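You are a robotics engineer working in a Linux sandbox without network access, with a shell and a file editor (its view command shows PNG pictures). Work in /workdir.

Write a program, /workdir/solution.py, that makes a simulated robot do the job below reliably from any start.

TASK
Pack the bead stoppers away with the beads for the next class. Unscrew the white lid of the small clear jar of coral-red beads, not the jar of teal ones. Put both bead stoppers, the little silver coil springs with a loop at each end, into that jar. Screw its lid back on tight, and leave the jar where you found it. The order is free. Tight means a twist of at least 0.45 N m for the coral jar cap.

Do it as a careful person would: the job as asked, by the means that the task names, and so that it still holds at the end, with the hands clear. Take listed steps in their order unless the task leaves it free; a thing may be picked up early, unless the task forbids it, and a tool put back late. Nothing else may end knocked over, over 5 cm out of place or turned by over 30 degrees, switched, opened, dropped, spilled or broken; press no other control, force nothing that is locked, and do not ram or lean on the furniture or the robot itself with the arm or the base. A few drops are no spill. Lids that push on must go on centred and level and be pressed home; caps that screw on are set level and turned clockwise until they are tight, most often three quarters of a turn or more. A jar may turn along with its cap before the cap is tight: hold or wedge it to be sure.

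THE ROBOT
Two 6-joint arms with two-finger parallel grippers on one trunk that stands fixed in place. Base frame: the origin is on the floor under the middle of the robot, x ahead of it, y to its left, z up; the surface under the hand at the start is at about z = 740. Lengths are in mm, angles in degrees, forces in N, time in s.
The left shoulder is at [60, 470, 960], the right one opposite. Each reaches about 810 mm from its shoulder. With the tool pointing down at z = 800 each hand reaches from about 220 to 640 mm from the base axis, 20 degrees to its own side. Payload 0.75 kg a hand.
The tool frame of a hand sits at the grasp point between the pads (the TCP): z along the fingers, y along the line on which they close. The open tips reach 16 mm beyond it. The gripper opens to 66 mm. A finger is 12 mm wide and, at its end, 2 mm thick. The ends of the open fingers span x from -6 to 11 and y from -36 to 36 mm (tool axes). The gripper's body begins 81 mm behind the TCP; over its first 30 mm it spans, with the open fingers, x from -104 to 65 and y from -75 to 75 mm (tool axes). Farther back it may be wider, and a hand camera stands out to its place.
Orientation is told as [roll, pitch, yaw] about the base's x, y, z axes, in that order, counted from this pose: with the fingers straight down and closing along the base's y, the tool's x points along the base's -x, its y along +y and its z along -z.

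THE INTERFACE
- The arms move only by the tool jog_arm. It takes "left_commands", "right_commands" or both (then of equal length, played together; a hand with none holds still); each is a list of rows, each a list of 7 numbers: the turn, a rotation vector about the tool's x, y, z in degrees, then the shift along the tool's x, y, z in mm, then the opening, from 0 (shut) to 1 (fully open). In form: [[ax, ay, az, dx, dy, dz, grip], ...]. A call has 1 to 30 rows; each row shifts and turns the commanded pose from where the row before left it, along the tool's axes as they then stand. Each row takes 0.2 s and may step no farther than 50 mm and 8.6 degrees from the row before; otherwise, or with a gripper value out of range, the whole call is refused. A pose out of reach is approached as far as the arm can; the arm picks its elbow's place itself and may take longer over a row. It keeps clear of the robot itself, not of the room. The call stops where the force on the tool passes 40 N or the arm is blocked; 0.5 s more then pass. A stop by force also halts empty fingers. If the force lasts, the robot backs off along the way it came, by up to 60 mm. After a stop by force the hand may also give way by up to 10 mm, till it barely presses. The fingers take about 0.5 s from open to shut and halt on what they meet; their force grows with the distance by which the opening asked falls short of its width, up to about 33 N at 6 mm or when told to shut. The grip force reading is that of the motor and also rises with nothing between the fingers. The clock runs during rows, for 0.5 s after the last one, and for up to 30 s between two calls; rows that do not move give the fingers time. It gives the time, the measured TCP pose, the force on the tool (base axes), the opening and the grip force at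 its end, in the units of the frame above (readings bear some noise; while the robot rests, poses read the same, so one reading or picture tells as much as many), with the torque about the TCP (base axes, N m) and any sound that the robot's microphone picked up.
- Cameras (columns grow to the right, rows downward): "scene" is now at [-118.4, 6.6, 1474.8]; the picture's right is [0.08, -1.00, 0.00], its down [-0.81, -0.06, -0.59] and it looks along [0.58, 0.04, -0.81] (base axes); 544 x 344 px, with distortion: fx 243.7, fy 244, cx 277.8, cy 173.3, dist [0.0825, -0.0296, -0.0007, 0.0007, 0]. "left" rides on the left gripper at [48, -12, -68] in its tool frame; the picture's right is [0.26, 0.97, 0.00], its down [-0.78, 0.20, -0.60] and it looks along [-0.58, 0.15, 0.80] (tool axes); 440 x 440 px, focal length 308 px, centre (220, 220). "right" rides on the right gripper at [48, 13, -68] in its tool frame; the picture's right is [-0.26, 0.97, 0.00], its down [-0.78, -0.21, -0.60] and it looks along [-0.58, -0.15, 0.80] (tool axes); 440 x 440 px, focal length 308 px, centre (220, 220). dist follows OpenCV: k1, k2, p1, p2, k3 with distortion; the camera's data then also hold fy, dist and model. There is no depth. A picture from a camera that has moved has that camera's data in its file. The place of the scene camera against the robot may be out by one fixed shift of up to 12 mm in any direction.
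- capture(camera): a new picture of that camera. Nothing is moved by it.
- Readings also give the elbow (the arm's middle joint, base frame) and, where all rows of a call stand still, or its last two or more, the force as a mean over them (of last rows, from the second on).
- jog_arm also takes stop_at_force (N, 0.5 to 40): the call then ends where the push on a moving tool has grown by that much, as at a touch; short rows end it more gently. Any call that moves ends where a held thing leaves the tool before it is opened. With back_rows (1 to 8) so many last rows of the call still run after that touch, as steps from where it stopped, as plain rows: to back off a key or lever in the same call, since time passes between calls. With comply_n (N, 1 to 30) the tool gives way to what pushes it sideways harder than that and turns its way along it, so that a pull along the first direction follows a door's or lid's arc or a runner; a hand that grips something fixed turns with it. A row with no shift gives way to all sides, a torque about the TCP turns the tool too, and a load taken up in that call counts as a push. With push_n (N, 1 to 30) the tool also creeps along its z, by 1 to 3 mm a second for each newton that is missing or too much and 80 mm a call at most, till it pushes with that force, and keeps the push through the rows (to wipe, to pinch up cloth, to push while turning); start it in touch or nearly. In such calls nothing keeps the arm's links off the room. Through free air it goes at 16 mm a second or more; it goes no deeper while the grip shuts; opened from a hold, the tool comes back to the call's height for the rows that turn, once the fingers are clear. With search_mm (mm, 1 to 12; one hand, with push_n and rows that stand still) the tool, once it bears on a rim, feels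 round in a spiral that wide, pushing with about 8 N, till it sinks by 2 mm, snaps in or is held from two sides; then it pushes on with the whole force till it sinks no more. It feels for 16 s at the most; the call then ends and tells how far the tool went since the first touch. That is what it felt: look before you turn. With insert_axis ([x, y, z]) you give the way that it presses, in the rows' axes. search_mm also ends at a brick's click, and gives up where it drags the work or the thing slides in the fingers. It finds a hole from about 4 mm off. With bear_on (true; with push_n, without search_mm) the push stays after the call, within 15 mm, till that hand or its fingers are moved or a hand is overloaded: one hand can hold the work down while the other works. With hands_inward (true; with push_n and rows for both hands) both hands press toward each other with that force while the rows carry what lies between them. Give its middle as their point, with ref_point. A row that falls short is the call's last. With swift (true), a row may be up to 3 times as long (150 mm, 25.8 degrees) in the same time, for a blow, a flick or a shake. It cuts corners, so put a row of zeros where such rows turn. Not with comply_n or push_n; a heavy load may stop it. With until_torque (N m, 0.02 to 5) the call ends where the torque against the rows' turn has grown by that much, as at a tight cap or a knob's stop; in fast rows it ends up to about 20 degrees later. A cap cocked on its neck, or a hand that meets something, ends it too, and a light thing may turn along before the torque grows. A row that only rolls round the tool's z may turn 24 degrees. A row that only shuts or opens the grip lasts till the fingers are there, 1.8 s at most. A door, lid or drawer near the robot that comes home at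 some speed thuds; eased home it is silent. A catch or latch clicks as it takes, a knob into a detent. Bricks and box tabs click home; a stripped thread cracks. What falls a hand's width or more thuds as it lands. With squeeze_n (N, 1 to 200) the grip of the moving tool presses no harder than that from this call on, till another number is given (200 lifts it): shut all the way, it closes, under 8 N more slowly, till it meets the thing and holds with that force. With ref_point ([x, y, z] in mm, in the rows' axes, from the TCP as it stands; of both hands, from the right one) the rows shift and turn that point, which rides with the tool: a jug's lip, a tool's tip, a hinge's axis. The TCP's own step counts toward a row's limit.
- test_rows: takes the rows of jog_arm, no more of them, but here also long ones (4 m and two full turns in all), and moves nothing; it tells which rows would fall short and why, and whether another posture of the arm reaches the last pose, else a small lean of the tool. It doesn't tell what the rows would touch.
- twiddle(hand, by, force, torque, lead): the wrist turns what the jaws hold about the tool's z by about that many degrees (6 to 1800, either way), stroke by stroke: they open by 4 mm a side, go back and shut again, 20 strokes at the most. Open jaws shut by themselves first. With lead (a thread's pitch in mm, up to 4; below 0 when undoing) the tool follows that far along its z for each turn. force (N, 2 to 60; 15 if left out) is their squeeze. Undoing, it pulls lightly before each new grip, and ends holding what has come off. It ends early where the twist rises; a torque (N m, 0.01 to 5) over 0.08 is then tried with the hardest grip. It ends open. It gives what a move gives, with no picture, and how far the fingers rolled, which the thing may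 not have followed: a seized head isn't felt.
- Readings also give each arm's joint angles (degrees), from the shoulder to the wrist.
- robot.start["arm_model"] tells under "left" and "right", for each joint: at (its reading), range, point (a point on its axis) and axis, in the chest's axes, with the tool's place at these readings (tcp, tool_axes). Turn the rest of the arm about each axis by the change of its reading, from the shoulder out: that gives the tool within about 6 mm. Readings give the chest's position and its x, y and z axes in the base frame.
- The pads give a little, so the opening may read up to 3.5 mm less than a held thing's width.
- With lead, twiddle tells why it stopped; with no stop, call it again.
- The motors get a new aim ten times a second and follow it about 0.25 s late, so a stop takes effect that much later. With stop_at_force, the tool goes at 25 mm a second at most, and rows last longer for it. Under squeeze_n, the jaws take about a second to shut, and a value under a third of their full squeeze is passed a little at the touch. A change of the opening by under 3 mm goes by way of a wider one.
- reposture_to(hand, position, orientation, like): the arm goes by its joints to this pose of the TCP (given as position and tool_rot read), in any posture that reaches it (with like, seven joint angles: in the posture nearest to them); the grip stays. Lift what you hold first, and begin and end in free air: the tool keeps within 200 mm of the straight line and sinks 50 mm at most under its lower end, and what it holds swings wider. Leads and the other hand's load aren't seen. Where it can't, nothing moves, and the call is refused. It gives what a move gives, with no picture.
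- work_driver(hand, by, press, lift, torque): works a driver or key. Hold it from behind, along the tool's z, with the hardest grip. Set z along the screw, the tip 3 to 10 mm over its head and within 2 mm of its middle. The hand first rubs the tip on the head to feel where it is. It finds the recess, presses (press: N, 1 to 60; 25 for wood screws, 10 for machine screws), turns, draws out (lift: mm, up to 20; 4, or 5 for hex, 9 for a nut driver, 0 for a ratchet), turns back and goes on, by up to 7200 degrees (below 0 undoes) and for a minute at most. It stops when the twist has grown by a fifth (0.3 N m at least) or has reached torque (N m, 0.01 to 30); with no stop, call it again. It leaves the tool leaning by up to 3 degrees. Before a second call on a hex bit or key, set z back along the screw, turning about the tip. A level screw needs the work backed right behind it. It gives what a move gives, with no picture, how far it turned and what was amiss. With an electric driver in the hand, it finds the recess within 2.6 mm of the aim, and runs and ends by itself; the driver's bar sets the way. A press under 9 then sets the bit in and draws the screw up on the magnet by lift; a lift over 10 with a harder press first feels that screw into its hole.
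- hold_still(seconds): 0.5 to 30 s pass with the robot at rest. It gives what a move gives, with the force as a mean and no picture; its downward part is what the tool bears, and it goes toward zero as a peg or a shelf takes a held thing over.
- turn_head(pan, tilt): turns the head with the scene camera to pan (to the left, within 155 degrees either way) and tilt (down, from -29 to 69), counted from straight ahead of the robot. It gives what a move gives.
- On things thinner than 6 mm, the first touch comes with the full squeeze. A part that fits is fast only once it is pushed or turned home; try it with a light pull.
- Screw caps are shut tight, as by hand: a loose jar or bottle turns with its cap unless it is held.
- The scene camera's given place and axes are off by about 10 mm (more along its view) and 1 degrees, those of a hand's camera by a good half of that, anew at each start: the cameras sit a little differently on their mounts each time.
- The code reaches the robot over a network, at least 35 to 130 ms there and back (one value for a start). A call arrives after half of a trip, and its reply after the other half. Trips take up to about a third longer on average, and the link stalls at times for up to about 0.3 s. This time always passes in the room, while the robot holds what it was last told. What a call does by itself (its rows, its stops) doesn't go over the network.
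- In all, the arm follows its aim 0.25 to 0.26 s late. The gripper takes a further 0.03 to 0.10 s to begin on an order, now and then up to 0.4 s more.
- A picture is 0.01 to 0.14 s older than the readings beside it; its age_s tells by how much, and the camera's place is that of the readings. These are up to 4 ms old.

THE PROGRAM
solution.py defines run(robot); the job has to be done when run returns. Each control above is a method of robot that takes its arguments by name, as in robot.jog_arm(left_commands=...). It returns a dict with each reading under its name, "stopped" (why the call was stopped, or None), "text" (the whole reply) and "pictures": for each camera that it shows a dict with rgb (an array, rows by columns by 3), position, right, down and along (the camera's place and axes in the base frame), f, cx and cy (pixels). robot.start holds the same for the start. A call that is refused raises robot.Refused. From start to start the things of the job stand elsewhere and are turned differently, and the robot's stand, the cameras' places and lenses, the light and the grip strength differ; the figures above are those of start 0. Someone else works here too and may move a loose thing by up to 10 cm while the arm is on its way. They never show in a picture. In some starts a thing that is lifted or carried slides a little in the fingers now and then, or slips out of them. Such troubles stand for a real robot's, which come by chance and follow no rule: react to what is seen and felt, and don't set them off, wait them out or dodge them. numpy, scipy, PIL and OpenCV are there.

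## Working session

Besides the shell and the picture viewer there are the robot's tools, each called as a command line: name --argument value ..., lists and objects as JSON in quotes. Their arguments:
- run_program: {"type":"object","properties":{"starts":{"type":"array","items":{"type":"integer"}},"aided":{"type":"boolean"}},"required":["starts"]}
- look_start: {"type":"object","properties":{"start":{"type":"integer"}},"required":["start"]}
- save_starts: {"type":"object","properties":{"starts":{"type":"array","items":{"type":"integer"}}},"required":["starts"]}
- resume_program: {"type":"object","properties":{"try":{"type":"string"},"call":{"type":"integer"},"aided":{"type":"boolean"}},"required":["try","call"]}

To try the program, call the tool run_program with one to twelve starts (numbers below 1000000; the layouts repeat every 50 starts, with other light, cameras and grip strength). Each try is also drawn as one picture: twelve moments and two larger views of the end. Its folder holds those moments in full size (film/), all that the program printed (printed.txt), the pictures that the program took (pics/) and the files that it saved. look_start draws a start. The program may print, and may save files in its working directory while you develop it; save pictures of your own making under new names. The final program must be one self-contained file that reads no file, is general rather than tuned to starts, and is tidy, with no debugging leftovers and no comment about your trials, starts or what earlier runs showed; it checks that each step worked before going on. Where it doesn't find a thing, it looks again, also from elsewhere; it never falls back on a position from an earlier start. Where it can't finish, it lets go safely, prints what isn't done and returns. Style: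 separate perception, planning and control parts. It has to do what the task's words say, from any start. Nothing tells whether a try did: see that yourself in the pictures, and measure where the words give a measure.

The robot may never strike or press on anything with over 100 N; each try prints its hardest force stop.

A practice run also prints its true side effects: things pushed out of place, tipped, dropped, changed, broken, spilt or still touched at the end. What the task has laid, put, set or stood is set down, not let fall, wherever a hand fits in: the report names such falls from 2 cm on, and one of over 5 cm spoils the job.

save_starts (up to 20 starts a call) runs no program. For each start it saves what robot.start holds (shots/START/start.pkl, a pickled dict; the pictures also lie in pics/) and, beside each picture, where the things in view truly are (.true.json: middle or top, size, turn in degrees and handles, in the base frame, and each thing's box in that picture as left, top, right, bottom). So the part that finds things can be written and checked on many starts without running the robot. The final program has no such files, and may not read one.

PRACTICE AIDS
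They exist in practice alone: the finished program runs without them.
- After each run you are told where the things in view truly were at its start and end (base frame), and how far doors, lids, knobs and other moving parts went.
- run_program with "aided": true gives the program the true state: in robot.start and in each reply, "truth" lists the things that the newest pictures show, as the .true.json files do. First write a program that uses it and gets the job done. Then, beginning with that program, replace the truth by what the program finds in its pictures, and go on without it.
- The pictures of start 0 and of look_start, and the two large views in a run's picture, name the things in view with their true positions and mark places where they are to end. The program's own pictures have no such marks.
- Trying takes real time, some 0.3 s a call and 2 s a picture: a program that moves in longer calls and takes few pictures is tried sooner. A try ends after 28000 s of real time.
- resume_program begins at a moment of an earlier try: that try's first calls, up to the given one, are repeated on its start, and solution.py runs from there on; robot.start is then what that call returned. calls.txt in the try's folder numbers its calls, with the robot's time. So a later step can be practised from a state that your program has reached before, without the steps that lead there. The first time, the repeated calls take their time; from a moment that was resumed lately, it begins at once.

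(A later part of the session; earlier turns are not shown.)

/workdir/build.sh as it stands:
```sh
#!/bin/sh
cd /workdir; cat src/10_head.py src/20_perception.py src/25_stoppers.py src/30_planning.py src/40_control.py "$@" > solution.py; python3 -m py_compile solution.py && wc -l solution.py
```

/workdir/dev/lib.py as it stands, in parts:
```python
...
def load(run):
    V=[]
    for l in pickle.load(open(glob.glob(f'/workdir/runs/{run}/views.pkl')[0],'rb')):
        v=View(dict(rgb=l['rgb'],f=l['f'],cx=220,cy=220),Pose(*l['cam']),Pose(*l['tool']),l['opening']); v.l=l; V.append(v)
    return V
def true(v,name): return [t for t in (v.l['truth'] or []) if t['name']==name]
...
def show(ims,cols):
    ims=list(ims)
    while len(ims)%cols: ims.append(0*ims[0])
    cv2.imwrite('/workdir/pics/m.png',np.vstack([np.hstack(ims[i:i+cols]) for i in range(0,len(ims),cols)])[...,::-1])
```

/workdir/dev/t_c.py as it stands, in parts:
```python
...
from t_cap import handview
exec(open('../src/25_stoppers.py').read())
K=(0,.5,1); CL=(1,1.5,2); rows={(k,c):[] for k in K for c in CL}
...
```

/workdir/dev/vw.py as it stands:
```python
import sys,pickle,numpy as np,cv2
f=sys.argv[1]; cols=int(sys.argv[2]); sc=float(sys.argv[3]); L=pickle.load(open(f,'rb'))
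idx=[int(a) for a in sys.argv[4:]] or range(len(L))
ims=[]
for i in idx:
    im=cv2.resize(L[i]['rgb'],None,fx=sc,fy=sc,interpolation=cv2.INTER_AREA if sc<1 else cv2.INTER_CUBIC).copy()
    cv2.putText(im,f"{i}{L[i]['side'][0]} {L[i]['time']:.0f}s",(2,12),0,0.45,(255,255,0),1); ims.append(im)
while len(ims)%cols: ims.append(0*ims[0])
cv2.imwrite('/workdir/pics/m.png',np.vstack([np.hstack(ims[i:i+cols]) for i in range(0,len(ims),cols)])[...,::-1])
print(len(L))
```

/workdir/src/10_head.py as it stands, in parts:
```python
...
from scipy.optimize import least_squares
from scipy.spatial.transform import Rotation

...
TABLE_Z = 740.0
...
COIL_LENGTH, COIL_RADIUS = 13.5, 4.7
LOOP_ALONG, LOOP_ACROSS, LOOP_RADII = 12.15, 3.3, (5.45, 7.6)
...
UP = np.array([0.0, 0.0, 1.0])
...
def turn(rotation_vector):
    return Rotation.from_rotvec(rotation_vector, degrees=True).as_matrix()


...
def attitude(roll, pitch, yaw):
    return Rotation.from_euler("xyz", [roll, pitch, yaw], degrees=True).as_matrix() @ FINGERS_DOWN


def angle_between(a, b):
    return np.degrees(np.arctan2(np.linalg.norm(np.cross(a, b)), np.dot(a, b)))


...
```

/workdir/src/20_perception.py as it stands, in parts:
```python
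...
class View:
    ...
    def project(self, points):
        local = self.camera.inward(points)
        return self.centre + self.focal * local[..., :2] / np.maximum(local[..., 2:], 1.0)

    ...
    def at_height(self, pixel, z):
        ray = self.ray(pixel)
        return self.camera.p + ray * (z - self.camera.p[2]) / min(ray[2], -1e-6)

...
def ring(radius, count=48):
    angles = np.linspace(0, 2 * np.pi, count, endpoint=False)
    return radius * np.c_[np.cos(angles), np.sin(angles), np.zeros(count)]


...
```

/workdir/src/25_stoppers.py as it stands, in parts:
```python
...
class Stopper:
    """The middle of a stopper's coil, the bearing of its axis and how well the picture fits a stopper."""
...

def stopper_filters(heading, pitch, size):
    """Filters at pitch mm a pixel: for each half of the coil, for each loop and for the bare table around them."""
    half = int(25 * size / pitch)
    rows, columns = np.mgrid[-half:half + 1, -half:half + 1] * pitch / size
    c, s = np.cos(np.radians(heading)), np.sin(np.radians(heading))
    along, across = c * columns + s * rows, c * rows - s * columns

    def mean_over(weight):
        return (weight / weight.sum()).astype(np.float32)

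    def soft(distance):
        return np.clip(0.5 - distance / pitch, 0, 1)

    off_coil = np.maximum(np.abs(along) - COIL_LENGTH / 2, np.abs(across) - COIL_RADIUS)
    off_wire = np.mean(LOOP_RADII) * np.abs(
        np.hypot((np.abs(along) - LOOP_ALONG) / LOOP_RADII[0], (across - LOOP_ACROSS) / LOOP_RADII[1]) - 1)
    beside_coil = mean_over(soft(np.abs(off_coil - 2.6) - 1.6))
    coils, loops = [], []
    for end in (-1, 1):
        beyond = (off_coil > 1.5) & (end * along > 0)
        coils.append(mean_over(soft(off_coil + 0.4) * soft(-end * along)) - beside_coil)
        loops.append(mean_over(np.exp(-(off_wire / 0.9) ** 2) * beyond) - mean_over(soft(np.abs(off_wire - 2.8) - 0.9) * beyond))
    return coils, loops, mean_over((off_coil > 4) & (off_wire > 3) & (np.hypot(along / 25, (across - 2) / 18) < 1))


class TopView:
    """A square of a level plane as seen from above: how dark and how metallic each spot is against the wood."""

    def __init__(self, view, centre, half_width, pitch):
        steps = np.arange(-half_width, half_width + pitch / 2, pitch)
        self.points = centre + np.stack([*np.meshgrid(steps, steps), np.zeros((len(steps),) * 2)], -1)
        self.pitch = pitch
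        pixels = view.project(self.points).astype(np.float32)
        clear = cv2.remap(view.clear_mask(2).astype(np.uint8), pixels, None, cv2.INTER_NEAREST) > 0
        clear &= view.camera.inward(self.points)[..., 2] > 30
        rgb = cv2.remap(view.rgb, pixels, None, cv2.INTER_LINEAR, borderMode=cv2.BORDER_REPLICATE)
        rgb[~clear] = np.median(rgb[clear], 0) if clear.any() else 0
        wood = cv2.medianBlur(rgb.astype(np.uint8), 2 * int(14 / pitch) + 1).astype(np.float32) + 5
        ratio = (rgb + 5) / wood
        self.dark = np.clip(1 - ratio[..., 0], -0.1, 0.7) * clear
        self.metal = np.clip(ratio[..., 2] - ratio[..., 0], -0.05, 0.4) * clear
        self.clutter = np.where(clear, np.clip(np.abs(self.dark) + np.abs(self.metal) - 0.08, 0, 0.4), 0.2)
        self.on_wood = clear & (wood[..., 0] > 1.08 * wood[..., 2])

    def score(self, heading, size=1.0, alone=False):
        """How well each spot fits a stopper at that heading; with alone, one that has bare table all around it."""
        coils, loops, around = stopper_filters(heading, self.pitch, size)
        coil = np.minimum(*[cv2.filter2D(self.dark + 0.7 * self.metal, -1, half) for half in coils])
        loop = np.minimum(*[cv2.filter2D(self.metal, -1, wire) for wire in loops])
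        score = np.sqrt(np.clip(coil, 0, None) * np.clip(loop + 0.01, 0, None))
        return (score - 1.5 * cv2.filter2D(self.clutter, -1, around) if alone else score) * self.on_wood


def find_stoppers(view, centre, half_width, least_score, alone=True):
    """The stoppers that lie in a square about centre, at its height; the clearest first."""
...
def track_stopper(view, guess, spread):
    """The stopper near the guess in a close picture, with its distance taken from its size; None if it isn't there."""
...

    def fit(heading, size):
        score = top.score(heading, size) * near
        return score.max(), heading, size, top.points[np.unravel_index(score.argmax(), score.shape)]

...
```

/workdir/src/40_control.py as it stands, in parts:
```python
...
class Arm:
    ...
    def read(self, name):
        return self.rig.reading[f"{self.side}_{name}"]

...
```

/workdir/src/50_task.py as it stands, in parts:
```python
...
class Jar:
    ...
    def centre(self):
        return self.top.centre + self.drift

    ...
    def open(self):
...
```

```bash
cd /workdir && grep -n "" runs/014_start33/trace.txt | sed -n '60,220p' | cut -c1-230
```

```text
60:   l settle<2.5 n0 miss[-0.6  1.8  0.5] q[45.  56.8] 
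61:190 inspect  [ 429.7 -197.9  823.5] op 7.8/58.2 v24 drift[-0.6 -3.4  0. ] ead jar[439, -193, 836]y-86t0 jar cap[531, -416, 908]y-154t1 stopper[399, -129, 901]y-59t38
62:   l settle<2.0 n1 miss[ 1.2  0.8 -0.7] q[56.2 51.2] 
63:   l settle<2.5 n1 miss[1.7 1.6 0.2] q[57.6 51.9] 
64:200 put_in True op 66.2/58.2 v24  
65:   l settle<2.5 n0 miss[ 0.  -1.3  1.1] q[45.4 56.1] 
66:203 inspect  [ 429.3 -197.9  823.5] op 66.2/58.2 v25 drift[-1.  -3.4  0. ] ead jar[438, -193, 836]y-86t0 jar cap[531, -416, 908]y-154t1 stopper[439, -200, 839]y-54t51
67:203 metal 350.45 op 66.2/58.2 v25  
68:206 note st[521.   35.  744.7] h30 s0.18 op 66.2/58.2 v26  
69:   l settle<4.0 n1 miss[-0.2 -2.6  1.9] q[52.  56.6] 
70:   track st[522.8  40.2 754.4] h36 s0.28 [-3.1 23.5 58.3] v27
71:   l settle<2.0 n1 miss[0.7 0.  1.4] q[53.1 59.5] 
72:   track None None v28
73:220 pick  op 65.9/58.2 v28  ead jar[438, -193, 836]y-86t0 jar cap[531, -416, 907]y-153t1
74:224 note st[434.  -18.  744.7] h30 s0.16 op 65.9/58.2 v29  
75:   l settle<4.0 n1 miss[-1.1  2.1 -0.4] q[49.8 60.1] 
76:   track st[438.  -17.7 751.5] h33 s0.28 [-0.8  9.7 63.3] v30
77:   l settle<2.0 n1 miss[ 0.8 -1.3 -1.1] q[53.5 58.6] 
78:   track st[438.2 -17.5 752.6] h36 s0.21 [ 2.4  7.8 33.8] v31
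79:   l settle<1.5 n1 miss[ 0.2 -0.4 -0.4] q[54.2 59.3] 
80:   track st[438.7 -17.4 750.6] h33 s0.24 [ 2.   4.3 26.3] v32
81:   l settle<1.4 n1 miss[-1.  -0.1  0.2] q[54.4 59.2] 
82:   !! left 247.5 stopped in row 8 (left hand): the held thing left the tool; the commanded pose is now the  F[-10.2, 12.1, -4.9] T[-0.32, -0.08, -0.05] q[52.  44.9 50.4  0.4 66.9 84.2]
83:   ## left opening 14.5 -> 0.0 at 247.5 pos [437.0, -14.4, 912.6]
84:   ## sound 247.5 ['heard: thud, thud']
85:249 pick  op 65.8/58.2 v32  ead jar[438, -193, 836]y-86t0 jar cap[531, -416, 907]y-153t1 stopper[411, 99, 748]y-21t90
86:253 note  op 65.8/58.2 v33  
87:257 note  op 65.8/58.2 v34  
88:261 note  op 65.8/58.2 v35  
89:265 note st[403.7  83.1 744.7] h150 s0.14 op 65.8/58.2 v36  
90:   l settle<4.0 n1 miss[2.4 0.6 2.2] q[40.8 75. ] 
91:   track st[407.2  90.5 747.6] h156 s0.18 [ 5.3  6.3 70.6] v37
92:   l settle<2.0 n1 miss[-1.   1.5 -0.5] q[43.  78.1] 
93:   track st[404.8  91.8 750.8] h156 s0.16 [ 3.8 -0.6 33.6] v38
94:   l settle<1.5 n2 miss[-0.3  0.6  1.1] q[43.7 78.3] 
95:   track st[408.6  91.6 742.9] h306 s0.14 [-1.6  1.  34.3] v39
96:   l settle<1.4 n4 miss[ 1.4 -1.2  4.1] q[43.6 79.6] FAILED
97:   !! left 290.5 stopped in row 5 (left hand): the force on the tool passed its limit at 40 N (the readings F[6.5, -7.9, 3.5] T[0.16, 0.14, -0.08] q[ 47.8  43.6  79.5  -1.4  52.3 168.6]
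98:299 pick  op 66.3/58.2 v39  ead jar[438, -193, 836]y-86t0 jar cap[531, -416, 907]y-153t1 stopper[417, 99, 748]y48t90
99:306 note st[408.7  87.1 744.7] h45 s0.13 op 66.3/58.2 v40  
100:   l settle<4.0 n3 miss[-0.1  0.8 -0.7] q[40.4 76.2] 
101:   track st[409.3  80.6 722.8] h210 s0.16 [-2.2  5.8 92.5] v41
102:   !! left 328.9 stopped in row 5 (left hand): the force on the tool passed its limit at 40 N (the readings F[-8.9, 10.0, 13.2] T[-0.21, -0.04, -0.17] q[48.4 47.6 75.  -1.1 56.2 78.6]
103:   l settle<2.0 n4 miss[ 0.3 -3.5  2.5] q[46.9 75.1] 
104:   track None None v42
105:336 pick  op 66.0/58.2 v42  ead jar[438, -193, 836]y-86t0 jar cap[531, -416, 907]y-153t1 stopper[419, 94, 745]y48t0
106:340 note st[410.7  81.1 744.7] h45 s0.25 op 66.0/58.2 v43  
107:   l settle<4.0 n4 miss[ 0.9 -0.4  2.6] q[41.1 74.4] 
108:   track st[417.8  86.8 753.1] h45 s0.32 [11.3 -0.6 65.5] v44
109:   l settle<2.0 n2 miss[0.7 0.2 0.2] q[44.  74.6] 
110:   track st[418.5  85.9 749.6] h42 s0.26 [ 2.   0.7 41. ] v45
111:   l settle<1.5 n2 miss[-0.1 -0.8 -0.1] q[46.  74.3] 
112:   track st[419.4  86.8 750.6] h45 s0.26 [ 4.5 -0.5 24.2] v46
113:   l settle<1.4 n3 miss[ 0.9 -0.5 -0.2] q[46. 74.] 
114:375 pick mid[ 2.5 -0.  11.3] op 7.6/58.1 v46  ead jar[438, -193, 836]y-86t0 jar cap[531, -416, 907]y-153t1 stopper[418, 94, 898]y48t1
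115:   l settle<2.5 n0 miss[-1.1  1.4 -0.2] q[45. 57.] 
116:380 inspect  [ 428.8 -198.   823.5] op 7.6/58.1 v47 drift[-1.5 -3.5  0. ] ead jar[438, -193, 836]y-86t0 jar cap[531, -416, 907]y-153t1 stopper[439, -200, 839]y-54t51 stopper[392, -132, 901]y121t41
117:   l settle<2.0 n3 miss[-1.7  0.7 -0.4] q[55.6 52. ] 
118:   l settle<2.5 n2 miss[0.1 0.3 1.7] q[57.4 51.8] 
119:396 put_in True op 65.6/58.1 v47  
120:   l settle<2.5 n2 miss[-0.6  0.3 -1.8] q[45.2 57. ] 
121:401 inspect  [ 429.1 -197.8  823.5] op 65.6/58.1 v48 drift[-1.2 -3.3  0. ] ead jar[438, -193, 836]y-86t0 jar cap[531, -416, 907]y-152t1 stopper[439, -200, 839]y-54t51 stopper[443, -188, 840]y156t55
122:401 metal 519.65 op 65.6/58.1 v48  
123:401 pack  op 65.6/58.1 v48  
124:   l settle<4.0 n2 miss[0.5 1.1 0.5] q[53.4 81.7] 
125:   l settle<1.5 n2 miss[ 0.4 -0.1  0.4] q[60.9 66.4] 
126:   l settle<1.3 n4 miss[ 0.2 -0.1  1.1] q[66.  55.7] 
127:419 clasp  op 51.7/58.1 v48  
128:419 hold_open  op 51.7/58.1 v48  
129:419 lid_in_hand lid[-0.8 -0.3  9.3] ax[1.4 0. ] s0.96 op 51.7/58.1 v49  ead jar[437, -194, 837]y-86t0 jar cap[531, -416, 907]y-152t1 stopper[438, -200, 840]y-53t51 stopper[442, -189, 841]y155t55
130:423 lid_in_hand lid[-0.7 -0.2  9. ] ax[0.7 0.4] s1.00 op 51.7/58.1 v50  ead jar[437, -194, 838]y-86t0 jar cap[436, -194, 896]y-122t1 stopper[438, -201, 841]y-53t51 stopper[442, -189, 842]y155t55
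131:   r settle<2 n2 miss[-0.1  0.9 -0.5] q[24.8 87.8] 
132:427 lid_over_seat lid[ 432.8 -193.5  892.9] ax[-0.3  0.3] s0.00 lid[ 433.  -193.3  894.5] ax[-1.6 -0.6] s0.84 op 51.7/58.1 v51  ead jar[437, -194, 839]y-86t1 jar cap[437, -194, 883]y-122t2 stopper[438, -201, 841]y-53t52 stoppe
133:   r settle<0.9 n1 miss[-0.2  0.5  0.6] q[25.8 86.3] 
134:429 lid_over_seat lid[ 432.8 -193.6  893.2] ax[-0.3  0.3] s0.00 lid[ 432.3 -193.   893.7] ax[-0.2  0.2] s0.82 op 51.7/57.7 v52  ead jar[437, -194, 839]y-86t1 jar cap[437, -193, 883]y-122t0 stopper[438, -201, 842]y-53t52 stoppe
135:429 line_up_lid [ 0.5 -0.6 -0.5] op 51.7/57.7 v52  
136:432 lid_over_seat lid[ 433.7 -193.2  884.5] ax[-0.4 -0.1] s0.00 lid[ 433.7 -193.1  885.2] ax[-0.4  0.2] s0.82 op 51.7/57.7 v53  ead jar[438, -193, 838]y-86t0 jar cap[438, -193, 874]y-122t0 stopper[439, -200, 840]y-54t51 stoppe
137:432 lid_lies_at True op 51.7/57.7 v53  
138:432 lid_in_hand lid[-0.7 -0.2  9. ] ax[0.7 0.6] s0.99 op 51.7/57.7 v54  ead jar[438, -193, 837]y-86t0 jar cap[438, -193, 874]y-122t0 stopper[439, -200, 840]y-54t51 stopper[443, -189, 841]y155t55
139:432 seat_lid  op 51.7/57.7 v54  
140:   !! right 444.3 stopped in row 18 (right hand): the torque grew by the amount asked; the commanded pose is F[-3.1, -2.7, -1.2] T[0.24, -0.25, -0.17] q[38.  26.8 87.4 -3.2 63.3 91.3]
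141:   twist -0.03 91.3
142:   twist 0.09 91.5
143:   twist 0.37 91.5
144:   twist 0.49 91.7
145:   twist 0.5 92.2
146:   twist 0.66 92.7
147:   twist 0.64 93.1
148:   twist 0.65 94.1
149:   twist 0.69 94.2
150:   twist 0.75 94.8
151:453 tighten 0.62 op 51.7/57.7 v54  
152:453 lid_over_seat lid[ 431.9 -194.2  879.6] ax[-0.4 -0.4] s0.00 lid[ 432.  -194.2  881. ] ax[-0.3 -0.2] s0.87 op 51.7/57.7 v55  ead jar[436, -194, 836]y-86t0 jar cap[436, -194, 870]y-19t0 stopper[437, -201, 839]y-55t51 stopper
153:453 lid_lies_at True op 51.7/57.7 v55  
154:453 screw_on True op 51.7/57.7 v55  
155:453 close  op 51.7/57.7 v55  
156:457 let_go_of_lid  op 51.7/66.1 v55  
157:463 unclasp  op 65.9/66.1 v55  
158:463 see_lid lid[ 436.7 -189.3  869. ] ax[0.5 1.5] s1.00 op 65.9/66.1 v56  
159:   r settle<2.0 n1 miss[1.  0.4 1.2] q[25.3 84.7] 
160:467 see_lid lid[ 437.3 -187.9  869. ] ax[0.1 0.6] s0.97 op 65.9/66.1 v57  
161:   r settle<1.2 n1 miss[-0.1  0.9  0.3] q[26.5 87.8] 
162:469 see_lid lid[ 437.1 -187.2  869. ] ax[0.2 0.6] s0.98 op 65.9/66.1 v58  
163:   r settle<1.2 n0 miss[0.  0.2 0.3] q[26.5 87.8] 
164:471 grip_lid lid[ 437.1 -187.2  869. ] ax[0.2 0.6] s0.98 op 65.9/58.7 v58  
165:   r settle<2 n2 miss[-0.1  0.3 -1.7] q[26.5 87.1] 
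166:   r settle<1.5 n2 miss[ 0.8 -1.  -0.8] q[27.4 85.4] 
167:480 shift  op 65.9/58.7 v58  
168:483 let_go_of_lid  op 65.9/66.0 v58  
169:483 see_lid lid[ 449.8 -195.4  868.8] ax[-0.   0.7] s0.99 op 65.9/66.0 v59  
170:483 put_home  op 65.9/66.0 v59  
171:488 let_go_of_lid  op 65.9/66.0 v59  
172:488 let_go  op 65.9/66.0 v59  
```

```bash
cd /workdir && grep -n -B8 -A4 '!! left' runs/014_start3/trace.txt | cut -c1-250; echo; grep -n -B3 -A3 '!! left' runs/014_start7/trace.txt | cut -c1-250; python3 - <<'E'
import json,glob
t=json.load(open(sorted(glob.glob('/workdir/shots/3/pics/*scene*.true.json'))[0]))
print(json.dumps(t)[:2500])
E
```

```text
55-149 note st[385.  192.  744.7] h210 s0.20 op 66.0/59.2 v23  
56-   l settle<4.0 n1 miss[-1.2 -0.2  1.7] q[ 26.5 101.6] 
57-   track st[379.9 178.2 748.6] h207 s0.28 [12.8 -9.6 69.1] v24
58-   l settle<2.0 n1 miss[-1.3 -0.9 -0.3] q[ 31.5 100.3] 
59-   track st[381.6 176.6 744.6] h207 s0.22 [ 0.1 -2.3 41. ] v25
60-   l settle<1.5 n1 miss[-0.  -0.6 -0.3] q[ 33.7 100.1] 
61-   track st[381.4 176.2 744.6] h204 s0.21 [ 2.7  0.3 25. ] v26
62-   l settle<1.4 n1 miss[-0.  -0.8 -0.2] q[ 33.7 100. ] 
63:   !! left 166.3 stopped in row 1 (left hand): the force on the tool passed its limit at 42 N (the readings F[2.6, -2.2, -0.6] T[-0.08, -0.13, 0.0] q[ 43.9  35.6 100.2  -6.4  43.5  72.5]
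64-   ## left opening 17.3 -> 14.1 at 168.3 pos [382.9, 181.5, 779.1]
65-171 pick mid[ 3.9  0.  11.3] op 14.1/59.2 v26  ead jar[350, -150, 836]y-89t0 jar cap[478, -368, 907]y-155t2 stopper[376, 179, 902]y-157t2
66-   l settle<2.5 n1 miss[ 0.7 -0.4  0. ] q[37.8 60.9] 
67-177 inspect  [ 348.5 -150.2  811.2] op 14.1/59.2 v27 drift[ 0.3 -0.4  0. ] ead jar[350, -150, 836]y-89t0 jar cap[478, -368, 907]y-155t2 stopper[347, -155, 835]y-69t38 stopper[316, -84, 926]y113t24

60-   l settle<1.5 n1 miss[ 0.3  0.1 -0.2] q[ 30.1 104.9] 
61-   track st[401.7 223.2 751.4] h291 s0.26 [ 2.1 -0.2 26.2] v26
62-   l settle<1.4 n0 miss[-0.   0.6  0.9] q[ 30.1 104.9] 
63:   !! left 179.8 stopped in row 7 (left hand): the held thing left the tool; the commanded pose is now the  F[-2.3, 1.9, 0.0] T[-0.12, -0.28, -0.04] q[ 35.4  29.6 104.7   1.8  43.5 -35. ]
64-   ## left opening 13.8 -> 0.0 at 179.8 pos [401.6, 221.5, 782.3]
65-184 pick  op 66.0/59.3 v26  ead jar[351, -101, 836]y-90t0 jar cap[499, -294, 907]y-154t1 stopper[354, -103, 836]y117t27 stopper[405, 224, 745]y-70t0
66-186 note st[401.  225.  744.7] h285 s0.16 op 66.0/59.3 v27  
{"time_s": 0.0, "things": [{"name": "coral bead jar", "centre": [350.0, -150.0, 836.0], "size": [56.0, 56.0, 72.0], "yaw": -90.0, "tilt": 0, "foot_top_z": [800.0, 872.0], "box": [250, 137, 267, 151]}, {"name": "spring bead stopper", "centre": [283.0, 146.0, 745.0], "size": [36.0, 16.0, 10.0], "yaw": -80.0, "tilt": 0, "foot_top_z": [740.0, 750.0]}, {"name": "spring bead stopper", "centre": [382.0, 174.0, 745.0], "size": [36.0, 16.0, 10.0], "yaw": -154.0, "tilt": 0, "foot_top_z": [740.0, 750.0]}, {"name": "coral jar cap", "centre": [350.0, -150.0, 869.0], "size": [57.0, 57.0, 11.0], "yaw": -90.0, "tilt": 0, "foot_top_z": [864.0, 875.0], "box": [249, 126, 266, 141]},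 {"name": "acrylic block", "centre": [350.0, -150.0, 770.0], "size": [60.0, 60.0, 60.0], "yaw": -90.0, "tilt": 0, "foot_top_z": [740.0, 800.0], "box": [249, 144, 270, 163]}, {"name": "silver band ring", "centre": [500.0, 50.0, 742.0], "size": [27.0, 27.0, 6.0], "yaw": -90.0, "tilt": 0, "foot_top_z": [739.0, 745.0]}, {"name": "repair dish", "centre": [540.0, 160.0, 752.0], "size": [110.0, 110.0, 24.0], "yaw": -90.0, "tilt": 0, "foot_top_z": [740.0, 764.0], "box": [153, 128, 183, 151]}, {"name": "round resin pendant", "centre": [530.0, -110.0, 742.0], "size": [32.0, 32.0, 5.0], "yaw": -90.0, "tilt": 0, "foot_top_z": [740.0, 745.0], "box": [233, 121, 240, 129]}, {"name": "oval resin pendant", "centre": [530.0, -170.0, 742.0], "size": [32.0, 43.0, 5.0], "yaw": -90.0, "tilt": 0, "foot_top_z": [740.0, 745.0], "box": [246, 117, 254, 125]}, {"name": "silver signet ring", "centre": [500.0, 10.0, 744.0], "size": [29.0, 28.0, 9.0], "yaw": -90.0, "tilt": 0, "foot_top_z": [739.0, 748.0]}, {"name": "bead dish", "centre": [515.0, 310.0, 757.0], "size": [75.0, 73.0, 35.0], "yaw": -90.0, "tilt": 0, "foot_top_z": [740.0, 775.0], "box": [114, 145, 140, 167]}, {"name": "silver bangle", "centre": [570.0, 30.0, 743.0], "size": [71.0, 69.0, 8.0], "yaw": -90.0, "tilt": 0, "foot_top_z": [739.0, 747.0], "box": [193, 121, 210, 134]}, {"name": "teal jar cap", "centre": [600.0, 350.0, 809.0], "size": [57.0, 57.0, 11.0], "yaw": -90.0, "tilt": 0, "foot_top_z": [804.0, 815.0], "box": [95, 128, 115, 141]}, {"name": "cleaner start key", "centre": [664.0, 94.0, 783.0], "handles": [[664.0, 94.0, 785.0]], "moves": "slides", "axis": [0.0, 0.0, -1.0], "now": -0.0, "shut_open": [0.0, 2.0]}]}
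```

```bash
cd /workdir && python3 dev/vw.py runs/014_start33/views.pkl 3 1 36 37 38 39 41 42
```

```text
60
```

View /workdir/pics/m.png

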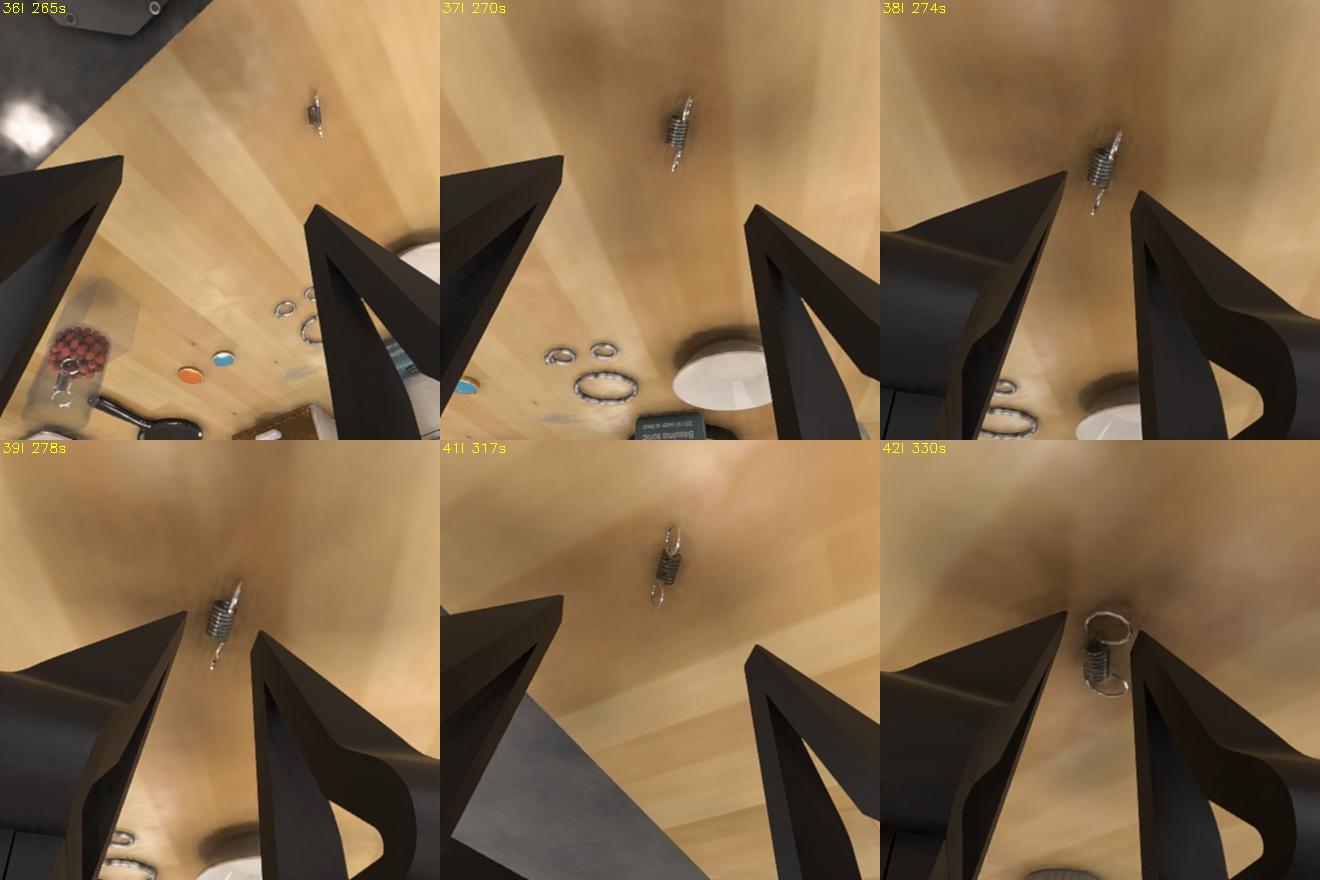

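```bash
cd /workdir/dev && cat > t_press.py <<'E'
from lib import *
for d in sorted(glob.glob('/workdir/runs/01[1-9]_start*')+glob.glob('/workdir/runs/0[2-9]?_start*')):
    if len(sys.argv)>1 and not d.split('/')[-1].startswith(tuple(sys.argv[1:])): continue
    try: C=pickle.load(open(d+'/calls.pkl','rb'))
    except Exception: continue
    for i,c in enumerate(C):
        rows=c['args'].get('left_commands')
        if rows and rows[-1][6]==0 and C[i-1]['reply']['left_opening']>20 and c['reply']['left_position'][2]<780:
            a,b,e=C[i-2]['reply'],C[i-1]['reply'],c['reply']
            R=attitude(*a['left_tool_rot']); cmd=np.array(C[i-1]['args']['left_commands'])[:,3:6].sum(0)
            print(d[-11:],'z before %.1f after %.1f closed %.1f'%(a['left_position'][2],b['left_position'][2],e['left_position'][2]),'drop %.1f cmd %.1f'%(a['left_position'][2]-b['left_position'][2],-(R@cmd)[2]),'Fz',a['left_ft_force'][2],b['left_ft_force'][2],e['left_ft_force'][2],'F',np.array(e['left_ft_force']),'op',e['left_opening'],'slant %.0f'%angle_between(R[:,2],-UP), 'dxy',np.array(b['left_position'][:2])-a['left_position'][:2])
E
python3 t_press.py
```

```text
/011_start1 z before 773.7 after 756.3 closed 756.2 drop 17.4 cmd 28.1 Fz -0.6 8.6 9.6 F [-0.2  1.9  9.6] op 14.3 slant 3 dxy [-1.3  1.1]
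/011_start1 z before 771.6 after 756.2 closed 756.2 drop 15.4 cmd 27.5 Fz -2.4 7.8 10.0 F [ 3.1 -3.9 10. ] op 14.4 slant 3 dxy [0.8 0.1]
/011_start2 z before 775.0 after 762.0 closed 761.6 drop 13.0 cmd 28.1 Fz -3.5 5.4 5.7 F [-4.9  5.1  5.7] op 8.2 slant 3 dxy [ 1.3 -1.3]
/011_start8 z before 774.1 after 757.4 closed 757.0 drop 16.7 cmd 35.7 Fz -1.2 8.1 9.1 F [ 4.7 -3.   9.1] op 14.3 slant 6 dxy [-1.6  0.3]
/011_start8 z before 777.5 after 760.5 closed 760.1 drop 17.0 cmd 32.0 Fz -1.2 5.5 7.6 F [ 1.1 -1.4  7.6] op 8.0 slant 5 dxy [ 0.4 -0.6]
/012_start4 z before 772.4 after 758.1 closed 758.1 drop 14.3 cmd 29.8 Fz -2.9 8.8 7.2 F [-6.6  5.4  7.2] op 14.3 slant 21 dxy [1.1 0.2]
/012_start4 z before 776.2 after 758.7 closed 760.4 drop 17.5 cmd 27.7 Fz -2.4 4.1 6.8 F [-8.3  7.9  6.8] op 7.8 slant 3 dxy [-0.6 -1. ]
/012_start5 z before 773.9 after 759.6 closed 760.0 drop 14.3 cmd 28.9 Fz -3.3 9.0 9.1 F [-5.7  4.8  9.1] op 7.8 slant 3 dxy [ 2.2 -3.6]
/012_start5 z before 777.9 after 761.1 closed 761.1 drop 16.8 cmd 23.0 Fz -1.4 5.8 8.0 F [-3.4  3.7  8. ] op 7.8 slant 3 dxy [ 2.5 -0.6]
/012_start6 z before 772.0 after 755.4 closed 755.2 drop 16.6 cmd 31.1 Fz -0.8 8.4 7.4 F [-2.9  4.5  7.4] op 14.3 slant 2 dxy [-1.2 -0.9]
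/012_start6 z before 770.9 after 754.4 closed 754.4 drop 16.5 cmd 31.6 Fz -1.6 7.8 9.6 F [-3.3  9.1  9.6] op 14.3 slant 2 dxy [-0.8  1.3]
/014_start3 z before 772.3 after 755.3 closed 755.0 drop 17.0 cmd 25.3 Fz -3.9 7.9 8.9 F [-3.2 -2.   8.9] op 14.2 slant 4 dxy [ 0.3 -0.1]
/014_start3 z before 769.7 after 755.3 closed 755.4 drop 14.4 cmd 25.2 Fz -1.0 14.4 -0.6 F [ 2.6 -2.2 -0.6] op 17.3 slant 4 dxy [0.5 1.2]
014_start33 z before 778.1 after 760.3 closed 760.4 drop 17.8 cmd 29.4 Fz -1.3 5.6 8.5 F [-1.7  2.5  8.5] op 7.8 slant 3 dxy [-0.2  0.4]
014_start33 z before 775.7 after 762.8 closed 763.4 drop 12.9 cmd 32.3 Fz -3.5 9.3 9.4 F [-7.1  9.4  9.4] op 14.8 slant 18 dxy [ 1.6 -1.3]
014_start33 z before 772.3 after 772.8 closed 772.9 drop -0.5 cmd 33.4 Fz 5.9 3.5 2.0 F [ 6.1 -5.1  2. ] op 0.0 slant 4 dxy [ 2.2 -2.9]
014_start33 z before 775.7 after 760.1 closed 760.0 drop 15.6 cmd 29.5 Fz -2.3 7.3 6.1 F [-9.2 10.   6.1] op 7.7 slant 3 dxy [ 1.  -1.1]
014_start35 z before 777.3 after 760.2 closed 759.9 drop 17.1 cmd 28.9 Fz -0.1 9.6 10.2 F [-0.1  2.8 10.2] op 14.5 slant 6 dxy [-0.7 -0.7]
014_start35 z before 775.1 after 762.0 closed 763.1 drop 13.1 cmd 33.2 Fz -1.5 11.4 10.3 F [-10.9  12.2  10.3] op 7.9 slant 18 dxy [0.4 0. ]
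/014_start5 z before 775.9 after 757.8 closed 757.7 drop 18.1 cmd 28.0 Fz -1.9 6.5 5.3 F [-11.   11.5   5.3] op 14.6 slant 1 dxy [0.7 0.7]
/014_start5 z before 778.2 after 758.5 closed 758.4 drop 19.7 cmd 26.5 Fz -2.1 4.7 4.9 F [-3.2  1.4  4.9] op 14.3 slant 1 dxy [-0.5  0.5]
/014_start7 z before 773.8 after 756.5 closed 756.3 drop 17.3 cmd 25.7 Fz -0.3 5.9 6.3 F [ 1.7 -1.9  6.3] op 14.3 slant 3 dxy [-1.   0.8]
/014_start7 z before 777.6 after 758.6 closed 758.5 drop 19.0 cmd 26.8 Fz -2.9 6.0 7.8 F [-0.3  1.4  7.8] op 13.8 slant 3 dxy [ 0.1 -0.4]
/014_start7 z before 774.7 after 756.7 closed 756.5 drop 18.0 cmd 27.7 Fz -3.1 4.9 4.9 F [ 2.8 -2.2  4.9] op 14.4 slant 3 dxy [1.6 0.4]
/014_start9 z before 777.4 after 758.9 closed 758.8 drop 18.5 cmd 27.2 Fz 0.0 5.7 7.7 F [0.4 0.8 7.7] op 14.4 slant 4 dxy [-1.1 -0.4]
/014_start9 z before 776.5 after 757.6 closed 757.8 drop 18.9 cmd 28.5 Fz -2.7 6.2 7.2 F [-10.4   9.3   7.2] op 14.2 slant 4 dxy [-1.   0.5]
```

```bash
cd /workdir/dev && python3 - <<'E'
from lib import *
for run in ('014_start3','014_start33'):
    C=pickle.load(open(f'/workdir/runs/{run}/calls.pkl','rb'))
    for i,c in enumerate(C):
        s=c['reply']['stopped']
        if s and 'force' in s:
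            print(run,i,s)
            for k in (i-2,i-1,i):
                r=C[k]['reply']; print('  ',r['time'],r['left_position'],r['left_ft_force'],r['left_ft_torque'],r['left_opening'],r['left_grip_force'],len(C[k]['args']['left_commands']))
E
grep -h track /workdir/runs/01[124]_start*/trace.txt | awk '{print $0}' | sed -E 's/.*st\[ *([-0-9.]+) +([-0-9.]+) +([-0-9.]+) *\] h([-0-9]+) s([0-9.]+).*/\3/' | tr '\n' ' '
```

```text
014_start3 68 stopped in row 1 (left hand): the force on the tool passed its limit at 42 N (the readings are from after the stop); the commanded pose is now the measured one
   163.5 [383.8, 176.5, 769.7] [0.3, -1.2, -1.0] [0.09, 0.04, -0.05] 25.0 0.0 4
   165.5 [384.3, 177.7, 755.3] [-6.5, 6.0, 14.4] [0.37, 0.48, 0.05] 25.7 2.6 7
   166.3 [384.5, 179.0, 755.4] [2.6, -2.2, -0.6] [-0.08, -0.13, 0.0] 17.3 0.1 2
014_start33 126 stopped in row 5 (left hand): the force on the tool passed its limit at 40 N (the readings are from after the stop); the commanded pose is now the measured one
   287.4 [410.0, 91.1, 772.2] [5.6, -3.5, 5.8] [0.08, -0.01, -0.09] 24.4 0.1 4
   288.8 [408.5, 92.6, 772.3] [13.0, -12.8, 5.9] [0.08, 0.11, -0.01] 24.6 0.1 4
   290.5 [410.7, 89.7, 772.8] [6.5, -7.9, 3.5] [0.16, 0.14, -0.08] 24.6 0.0 8
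014_start33 141 stopped in row 5 (left hand): the force on the tool passed its limit at 40 N (the readings are from after the stop); the commanded pose is now the measured one
   325.8 [417.0, 79.0, 772.7] [1.7, 0.1, 6.7] [0.07, -0.1, -0.11] 25.1 1.3 29
   327.4 [416.9, 78.5, 772.5] [9.4, -7.5, 15.0] [0.45, 0.35, -0.01] 24.9 0.9 5
   328.9 [406.3, 84.1, 757.0] [-8.9, 10.0, 13.2] [-0.21, -0.04, -0.17] 27.7 0.1 5
750.1 748. 748.8 747.4 746.3 747.1 751.6 749.3 750.3 758.3 757.1    track None None 750.3 749.2 749.2 749. 751.2 751.2 750.7 747.9 746.3 753.9 751.7 749.7 751.4    track None None v17 751.5 750.4 748.4 751.5 752.6 752.6 748.8 747.7 746.7 748.9 746.6 746.6 749.9 747.9 747. 748.6 744.6 744.6 750.2 751.3 752.2 754.4    track None None v28 751.5 752.6 750.6 747.6 750.8 742.9 722.8    track None None v42 753.1 749.6 750.6 752.8 752.7 751.8 752. 748.8 751.3 751.3 750.2 750.1 752.8 752.8 752.7 753.3 750.9 748.8 756.1 752.5 751.4 750.3 750.3 749.2 755.1 752.9 751.9 755. 753.9 751.9 
```

```bash
cd /workdir && python3 - <<'E'
import re
p='src/25_stoppers.py'; s=open(p).read()
old=s[s.index('def stopper_filters'):s.index('class TopView')]
new='''def stopper_filters(heading, pitch, size, upward=None):
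    """Filters at pitch mm a pixel: for each half of the coil, for each loop and for the bare table around them.

    For a stopper that stands on edge, upward is the shift in the picture that one mm of height makes.
    """
    half = int(25 * size / pitch)
    axes = turn(UP * heading)[:2, :2]
    spots = np.stack(np.mgrid[-half:half + 1, -half:half + 1][::-1], -1) * pitch / size @ axes
    along, across = spots[..., 0], spots[..., 1]
    loop_way = np.array([0.0, 1.0]) if upward is None else upward @ axes

    def mean_over(weight):
        return (weight / weight.sum()).astype(np.float32)

    def soft(distance):
        return np.clip(0.5 - distance / pitch, 0, 1)

    off_coil = np.maximum(np.abs(along) - COIL_LENGTH / 2, np.abs(across) - COIL_RADIUS)
    beside_coil = mean_over(soft(np.abs(off_coil - 2.6) - 1.6))
    around = (off_coil > 4) & (np.hypot(along / 25, (across - 2) / 18) < 1)
    coils, loops = [], []
    for end in (-1, 1):
        c, s, _ = ring(1.0, 72).T
        wire = np.outer(end * LOOP_ALONG + LOOP_RADII[0] * c, [1, 0]) + np.outer(LOOP_ACROSS + LOOP_RADII[1] * s, loop_way)
        off_wire = cKDTree(wire).query(spots)[0]
        beyond = (off_coil > 1.5) & (end * along > 0)
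        coils.append(mean_over(soft(off_coil + 0.4) * soft(-end * along)) - beside_coil)
        loops.append(mean_over(np.exp(-(off_wire / 0.9) ** 2) * beyond) -
                     mean_over(soft(np.abs(off_wire - 2.8) - 0.9) * beyond))
        around &= off_wire > 3
    return coils, loops, mean_over(around)


'''
s=s.replace(old,new)
s=s.replace('''        self.pitch = pitch
''','''        self.pitch, self.upward = pitch, (centre - view.camera.p)[:2] / (view.camera.p[2] - centre[2])
''')
s=s.replace('''    def score(self, heading, size=1.0, alone=False):
        """How well each spot fits a stopper at that heading; with alone, one that has bare table all around it."""
        coils, loops, around = stopper_filters(heading, self.pitch, size)''','''    def score(self, heading, size=1.0, on_edge=False, alone=False):
        """How well each spot fits a stopper at that heading; with alone, one that has bare table all around it."""
        coils, loops, around = stopper_filters(heading, self.pitch, size, self.upward if on_edge else None)''')
open(p,'w').write(s)
p='src/10_head.py'; s=open(p).read()
s=s.replace('from scipy.spatial.transform','from scipy.spatial import cKDTree\nfrom scipy.spatial.transform')
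open(p,'w').write(s)
E
cd dev && cat > t_edge.py <<'E'
from lib import *
V=load('014_start33'); ims=[]
for i in (27,31,32,37,38,39,41,44,46):
    v=V[i]; t=[t for t in true(v,'spring bead stopper') if t['centre'][2]<760]
    c=np.r_[v.at_height([220,170],750)]
    f=find_stoppers(v,c,45,0.08,alone=False)[0]
    top=TopView(v,f.centre,34,0.4); near=np.linalg.norm(top.points-f.centre,axis=2)<5
    t0=time.time()
    for e in (False,True):
        b=max(((top.score(h,s,e)*near).max(),h,s) for h in range(0,360 if not e else 180,6) for s in (0.88,0.94,1,1.06,1.12))
        print(i,e,np.round(b,3).tolist(),'z %.1f'%(v.camera.p[2]+(750-v.camera.p[2])/b[2]),[(x['yaw']%180,x['tilt']) for x in t], end=' | ')
    print(top.upward, '%.1f'%(time.time()-t0))
    ims.append(cv2.resize(np.clip(np.dstack([top.dark*300,top.metal*900,top.metal*900]),0,255).astype(np.uint8),None,fx=2.4,fy=2.4))
show(ims,3)
E
python3 t_edge.py
```

```text
27 False [0.271, 36.0, 1.06] z 758.0 [(39.0, 0)] | 27 True [0.229, 36.0, 0.94] z 741.0 [(39.0, 0)] | [0.4 0.1] 11.2
31 False [0.213, 36.0, 1.0] z 750.0 [(36.0, 0)] | 31 True [0.176, 36.0, 1.0] z 750.0 [(36.0, 0)] | [0.4 0.2] 11.4
32 False [0.232, 36.0, 1.0] z 750.0 [(36.0, 0)] | 32 True [0.153, 36.0, 1.0] z 750.0 [(36.0, 0)] | [0.5 0.2] 10.1
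37 False [0.179, 156.0, 1.06] z 758.0 [(159.0, 90)] | 37 True [0.281, 156.0, 1.0] z 750.0 [(159.0, 90)] | [ 0.4 -0.1] 8.2
38 False [0.16, 156.0, 1.0] z 750.0 [(159.0, 90)] | 38 True [0.249, 156.0, 1.06] z 756.1 [(159.0, 90)] | [ 0.5 -0.1] 8.9
39 False [0.153, 156.0, 0.94] z 743.5 [(159.0, 90)] | 39 True [0.222, 156.0, 1.06] z 755.7 [(159.0, 90)] | [ 0.5 -0.1] 8.4
41 False [0.157, 66.0, 0.88] z 731.0 [(48.0, 90)] | 41 True [0.26, 48.0, 0.94] z 741.1 [(48.0, 90)] | [-0.2 -0.3] 8.4
44 False [0.299, 42.0, 1.0] z 750.0 [(48.0, 0)] | 44 True [0.2, 48.0, 1.0] z 750.0 [(48.0, 0)] | [-0.2 -0.3] 9.0
46 False [0.25, 42.0, 1.0] z 750.0 [(48.0, 0)] | 46 True [0.165, 48.0, 0.94] z 743.7 [(48.0, 0)] | [-0.3 -0.4] 10.7
```

View /workdir/pics/m.png

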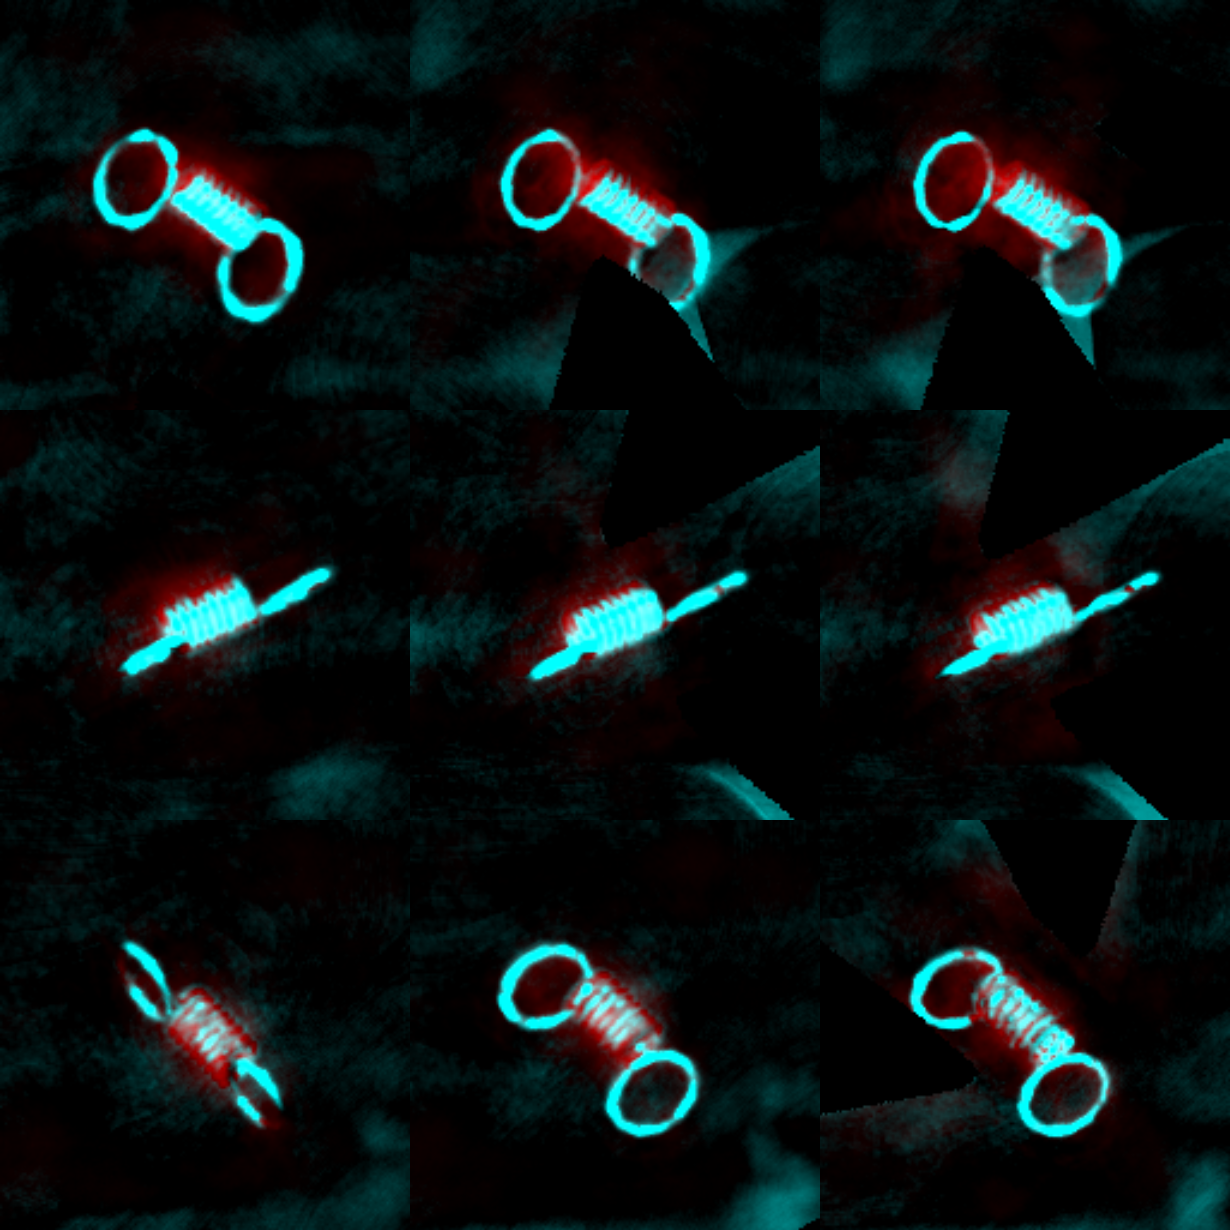

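```bash
cd /workdir && python3 - <<'E'
p='src/25_stoppers.py'; s=open(p).read()
s=s.replace("off_wire = cKDTree(wire).query(spots)[0]","off_wire = np.minimum(cKDTree(wire).query(spots, distance_upper_bound=5)[0], 5)")
old=s[s.index('    def fit(heading, size):'):]
new='''    def fit(heading, size, on_edge):
        score = top.score(heading, size, on_edge) * near
        return score.max(), heading, size, on_edge, np.unravel_index(score.argmax(), score.shape)

    best = max(fit(found[0].heading, 1.0, False), *(fit(heading, 1.0, True) for heading in range(0, 180, 15)))
    for sizes, turns in ((np.arange(0.88, 1.13, 0.04), (-9, 0, 9)), (np.arange(0.97, 1.035, 0.01), (-3, 0, 3))):
        _, heading, size, on_edge, _ = best
        best = max(fit(heading + a, size * b, on_edge) for a in turns for b in sizes)
    score, heading, size, _, spot = best
    z = np.clip(view.camera.p[2] + (guess.centre[2] - view.camera.p[2]) / size, TABLE_Z - 5, TABLE_Z + 25)
    return Stopper(view.at_height(view.project(top.points[spot]), z), heading, score) if score > 0.11 else None
'''
s=s.replace(old,new)
open(p,'w').write(s)
E
cd dev && cat > t_edge2.py <<'E'
from lib import *
V=load('014_start33')
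for i in (27,28,31,32,37,38,39,41,42,44,46):
    v=V[i]; t=[t for t in true(v,'spring bead stopper') if t['centre'][2]<760]
    c=np.r_[v.at_height([220,190],748)]; t0=time.time()
    s=track_stopper(v,Stopper(c,0,0),35)
    print(i,s and (s.centre,s.heading,round(float(s.score),2)),[(x['yaw']%180,x['tilt']) for x in t],'%.1fs'%(time.time()-t0))
E
python3 t_edge2.py; sed -n 88,100p ../runs/014_start3/calls.txt | cut -c1-150; cat exp4.py
```

```text
27 (array([522.9,  40.4, 753.5]), np.int64(36), 0.28) [(39.0, 0)] 1.4s
28 None [] 0.3s
31 (array([438.4, -17.8, 752.4]), np.int64(36), 0.21) [(36.0, 0)] 1.2s
32 (array([438.8, -17.5, 751. ]), np.int64(33), 0.24) [(36.0, 0)] 1.2s
37 (array([406.9,  92.5, 750.8]), 156, 0.28) [(159.0, 90)] 1.2s
38 (array([405.4,  93.4, 754.3]), 156, 0.25) [(159.0, 90)] 1.3s
39 (array([404.3,  93.6, 754.9]), 156, 0.22) [(159.0, 90)] 1.3s
41 (array([411.4,  85.9, 737.6]), 45, 0.27) [(48.0, 90)] 1.4s
42 (array([417.1,  83.6, 748. ]), np.int64(45), 0.23) [(48.0, 0)] 1.3s
44 (array([417.7,  86.7, 752.1]), np.int64(45), 0.32) [(48.0, 0)] 1.1s
46 (array([419.5,  87.1, 750.9]), np.int64(45), 0.26) [(48.0, 0)] 1.1s
88 155.4 s jog_arm
89 155.4 s capture
90 157.3 s jog_arm
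91 159.1 s jog_arm
92 159.1 s capture
93 161.4 s jog_arm
94 161.4 s capture
95 163.5 s jog_arm
96 165.5 s jog_arm
97 166.3 s jog_arm
98 168.3 s jog_arm
99 170.7 s jog_arm
100 175.2 s jog_arm


def run(robot):
    try: exp(robot)
    finally: dump()
def exp(robot):
    np.set_printoptions(precision=2)
    robot.start.update({k:v for k,v in robot.hold_still(seconds=0.5).items() if k!='pictures'})
    def j(rows,**o):
        r=robot.jog_arm(right_commands=rows,**o); return r
    def rep(r,t=False):
        s=''
        if t:
            tt=robot.capture(camera='left')['truth']; s=[(x['centre'],x['yaw'],x['tilt']) for x in tt if 'coral' in x['name']]
        print(r['right_joint angles'][6],r['right_position'][2],r['right_ft_force'][2],r['right_ft_torque'][2],'L',r['left_tool_rot'],r['stopped'] and r['stopped'][:90],[l for l in r['text'].split('\n') if 'sound' in l or 'heard' in l or 'crack' in l],s)
    rep(j([[0,0,0,0,0,0,0]]),True)
    for i in range(11):
        r=j([[0,0,7.5,0,0,0.07,0]]*4,until_torque=0.35); rep(r,i%3==0 or i>8)
        if r['stopped']: break
    j([[0,0,0,0,0,0,1]]*2); rep(j([[0,0,-20,0,0,0,1]]*8)); rep(j([[0,0,0,0,0,0,0]]*2),True)
    for i in range(16):
        r=j([[0,0,1.5,0,0,0,0]]*(2 if i<10 else 8)); rep(r,i%3==0)
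    rep(j([[0,0,0,0,0,0,1]]*2),True)
    j([[0,0,0,0,0,-10,1]]*5); robot.jog_arm(left_commands=[[0,0,0,0,0,0,1]]*3+[[0,0,0,0,0,-10,1]]*6)
```

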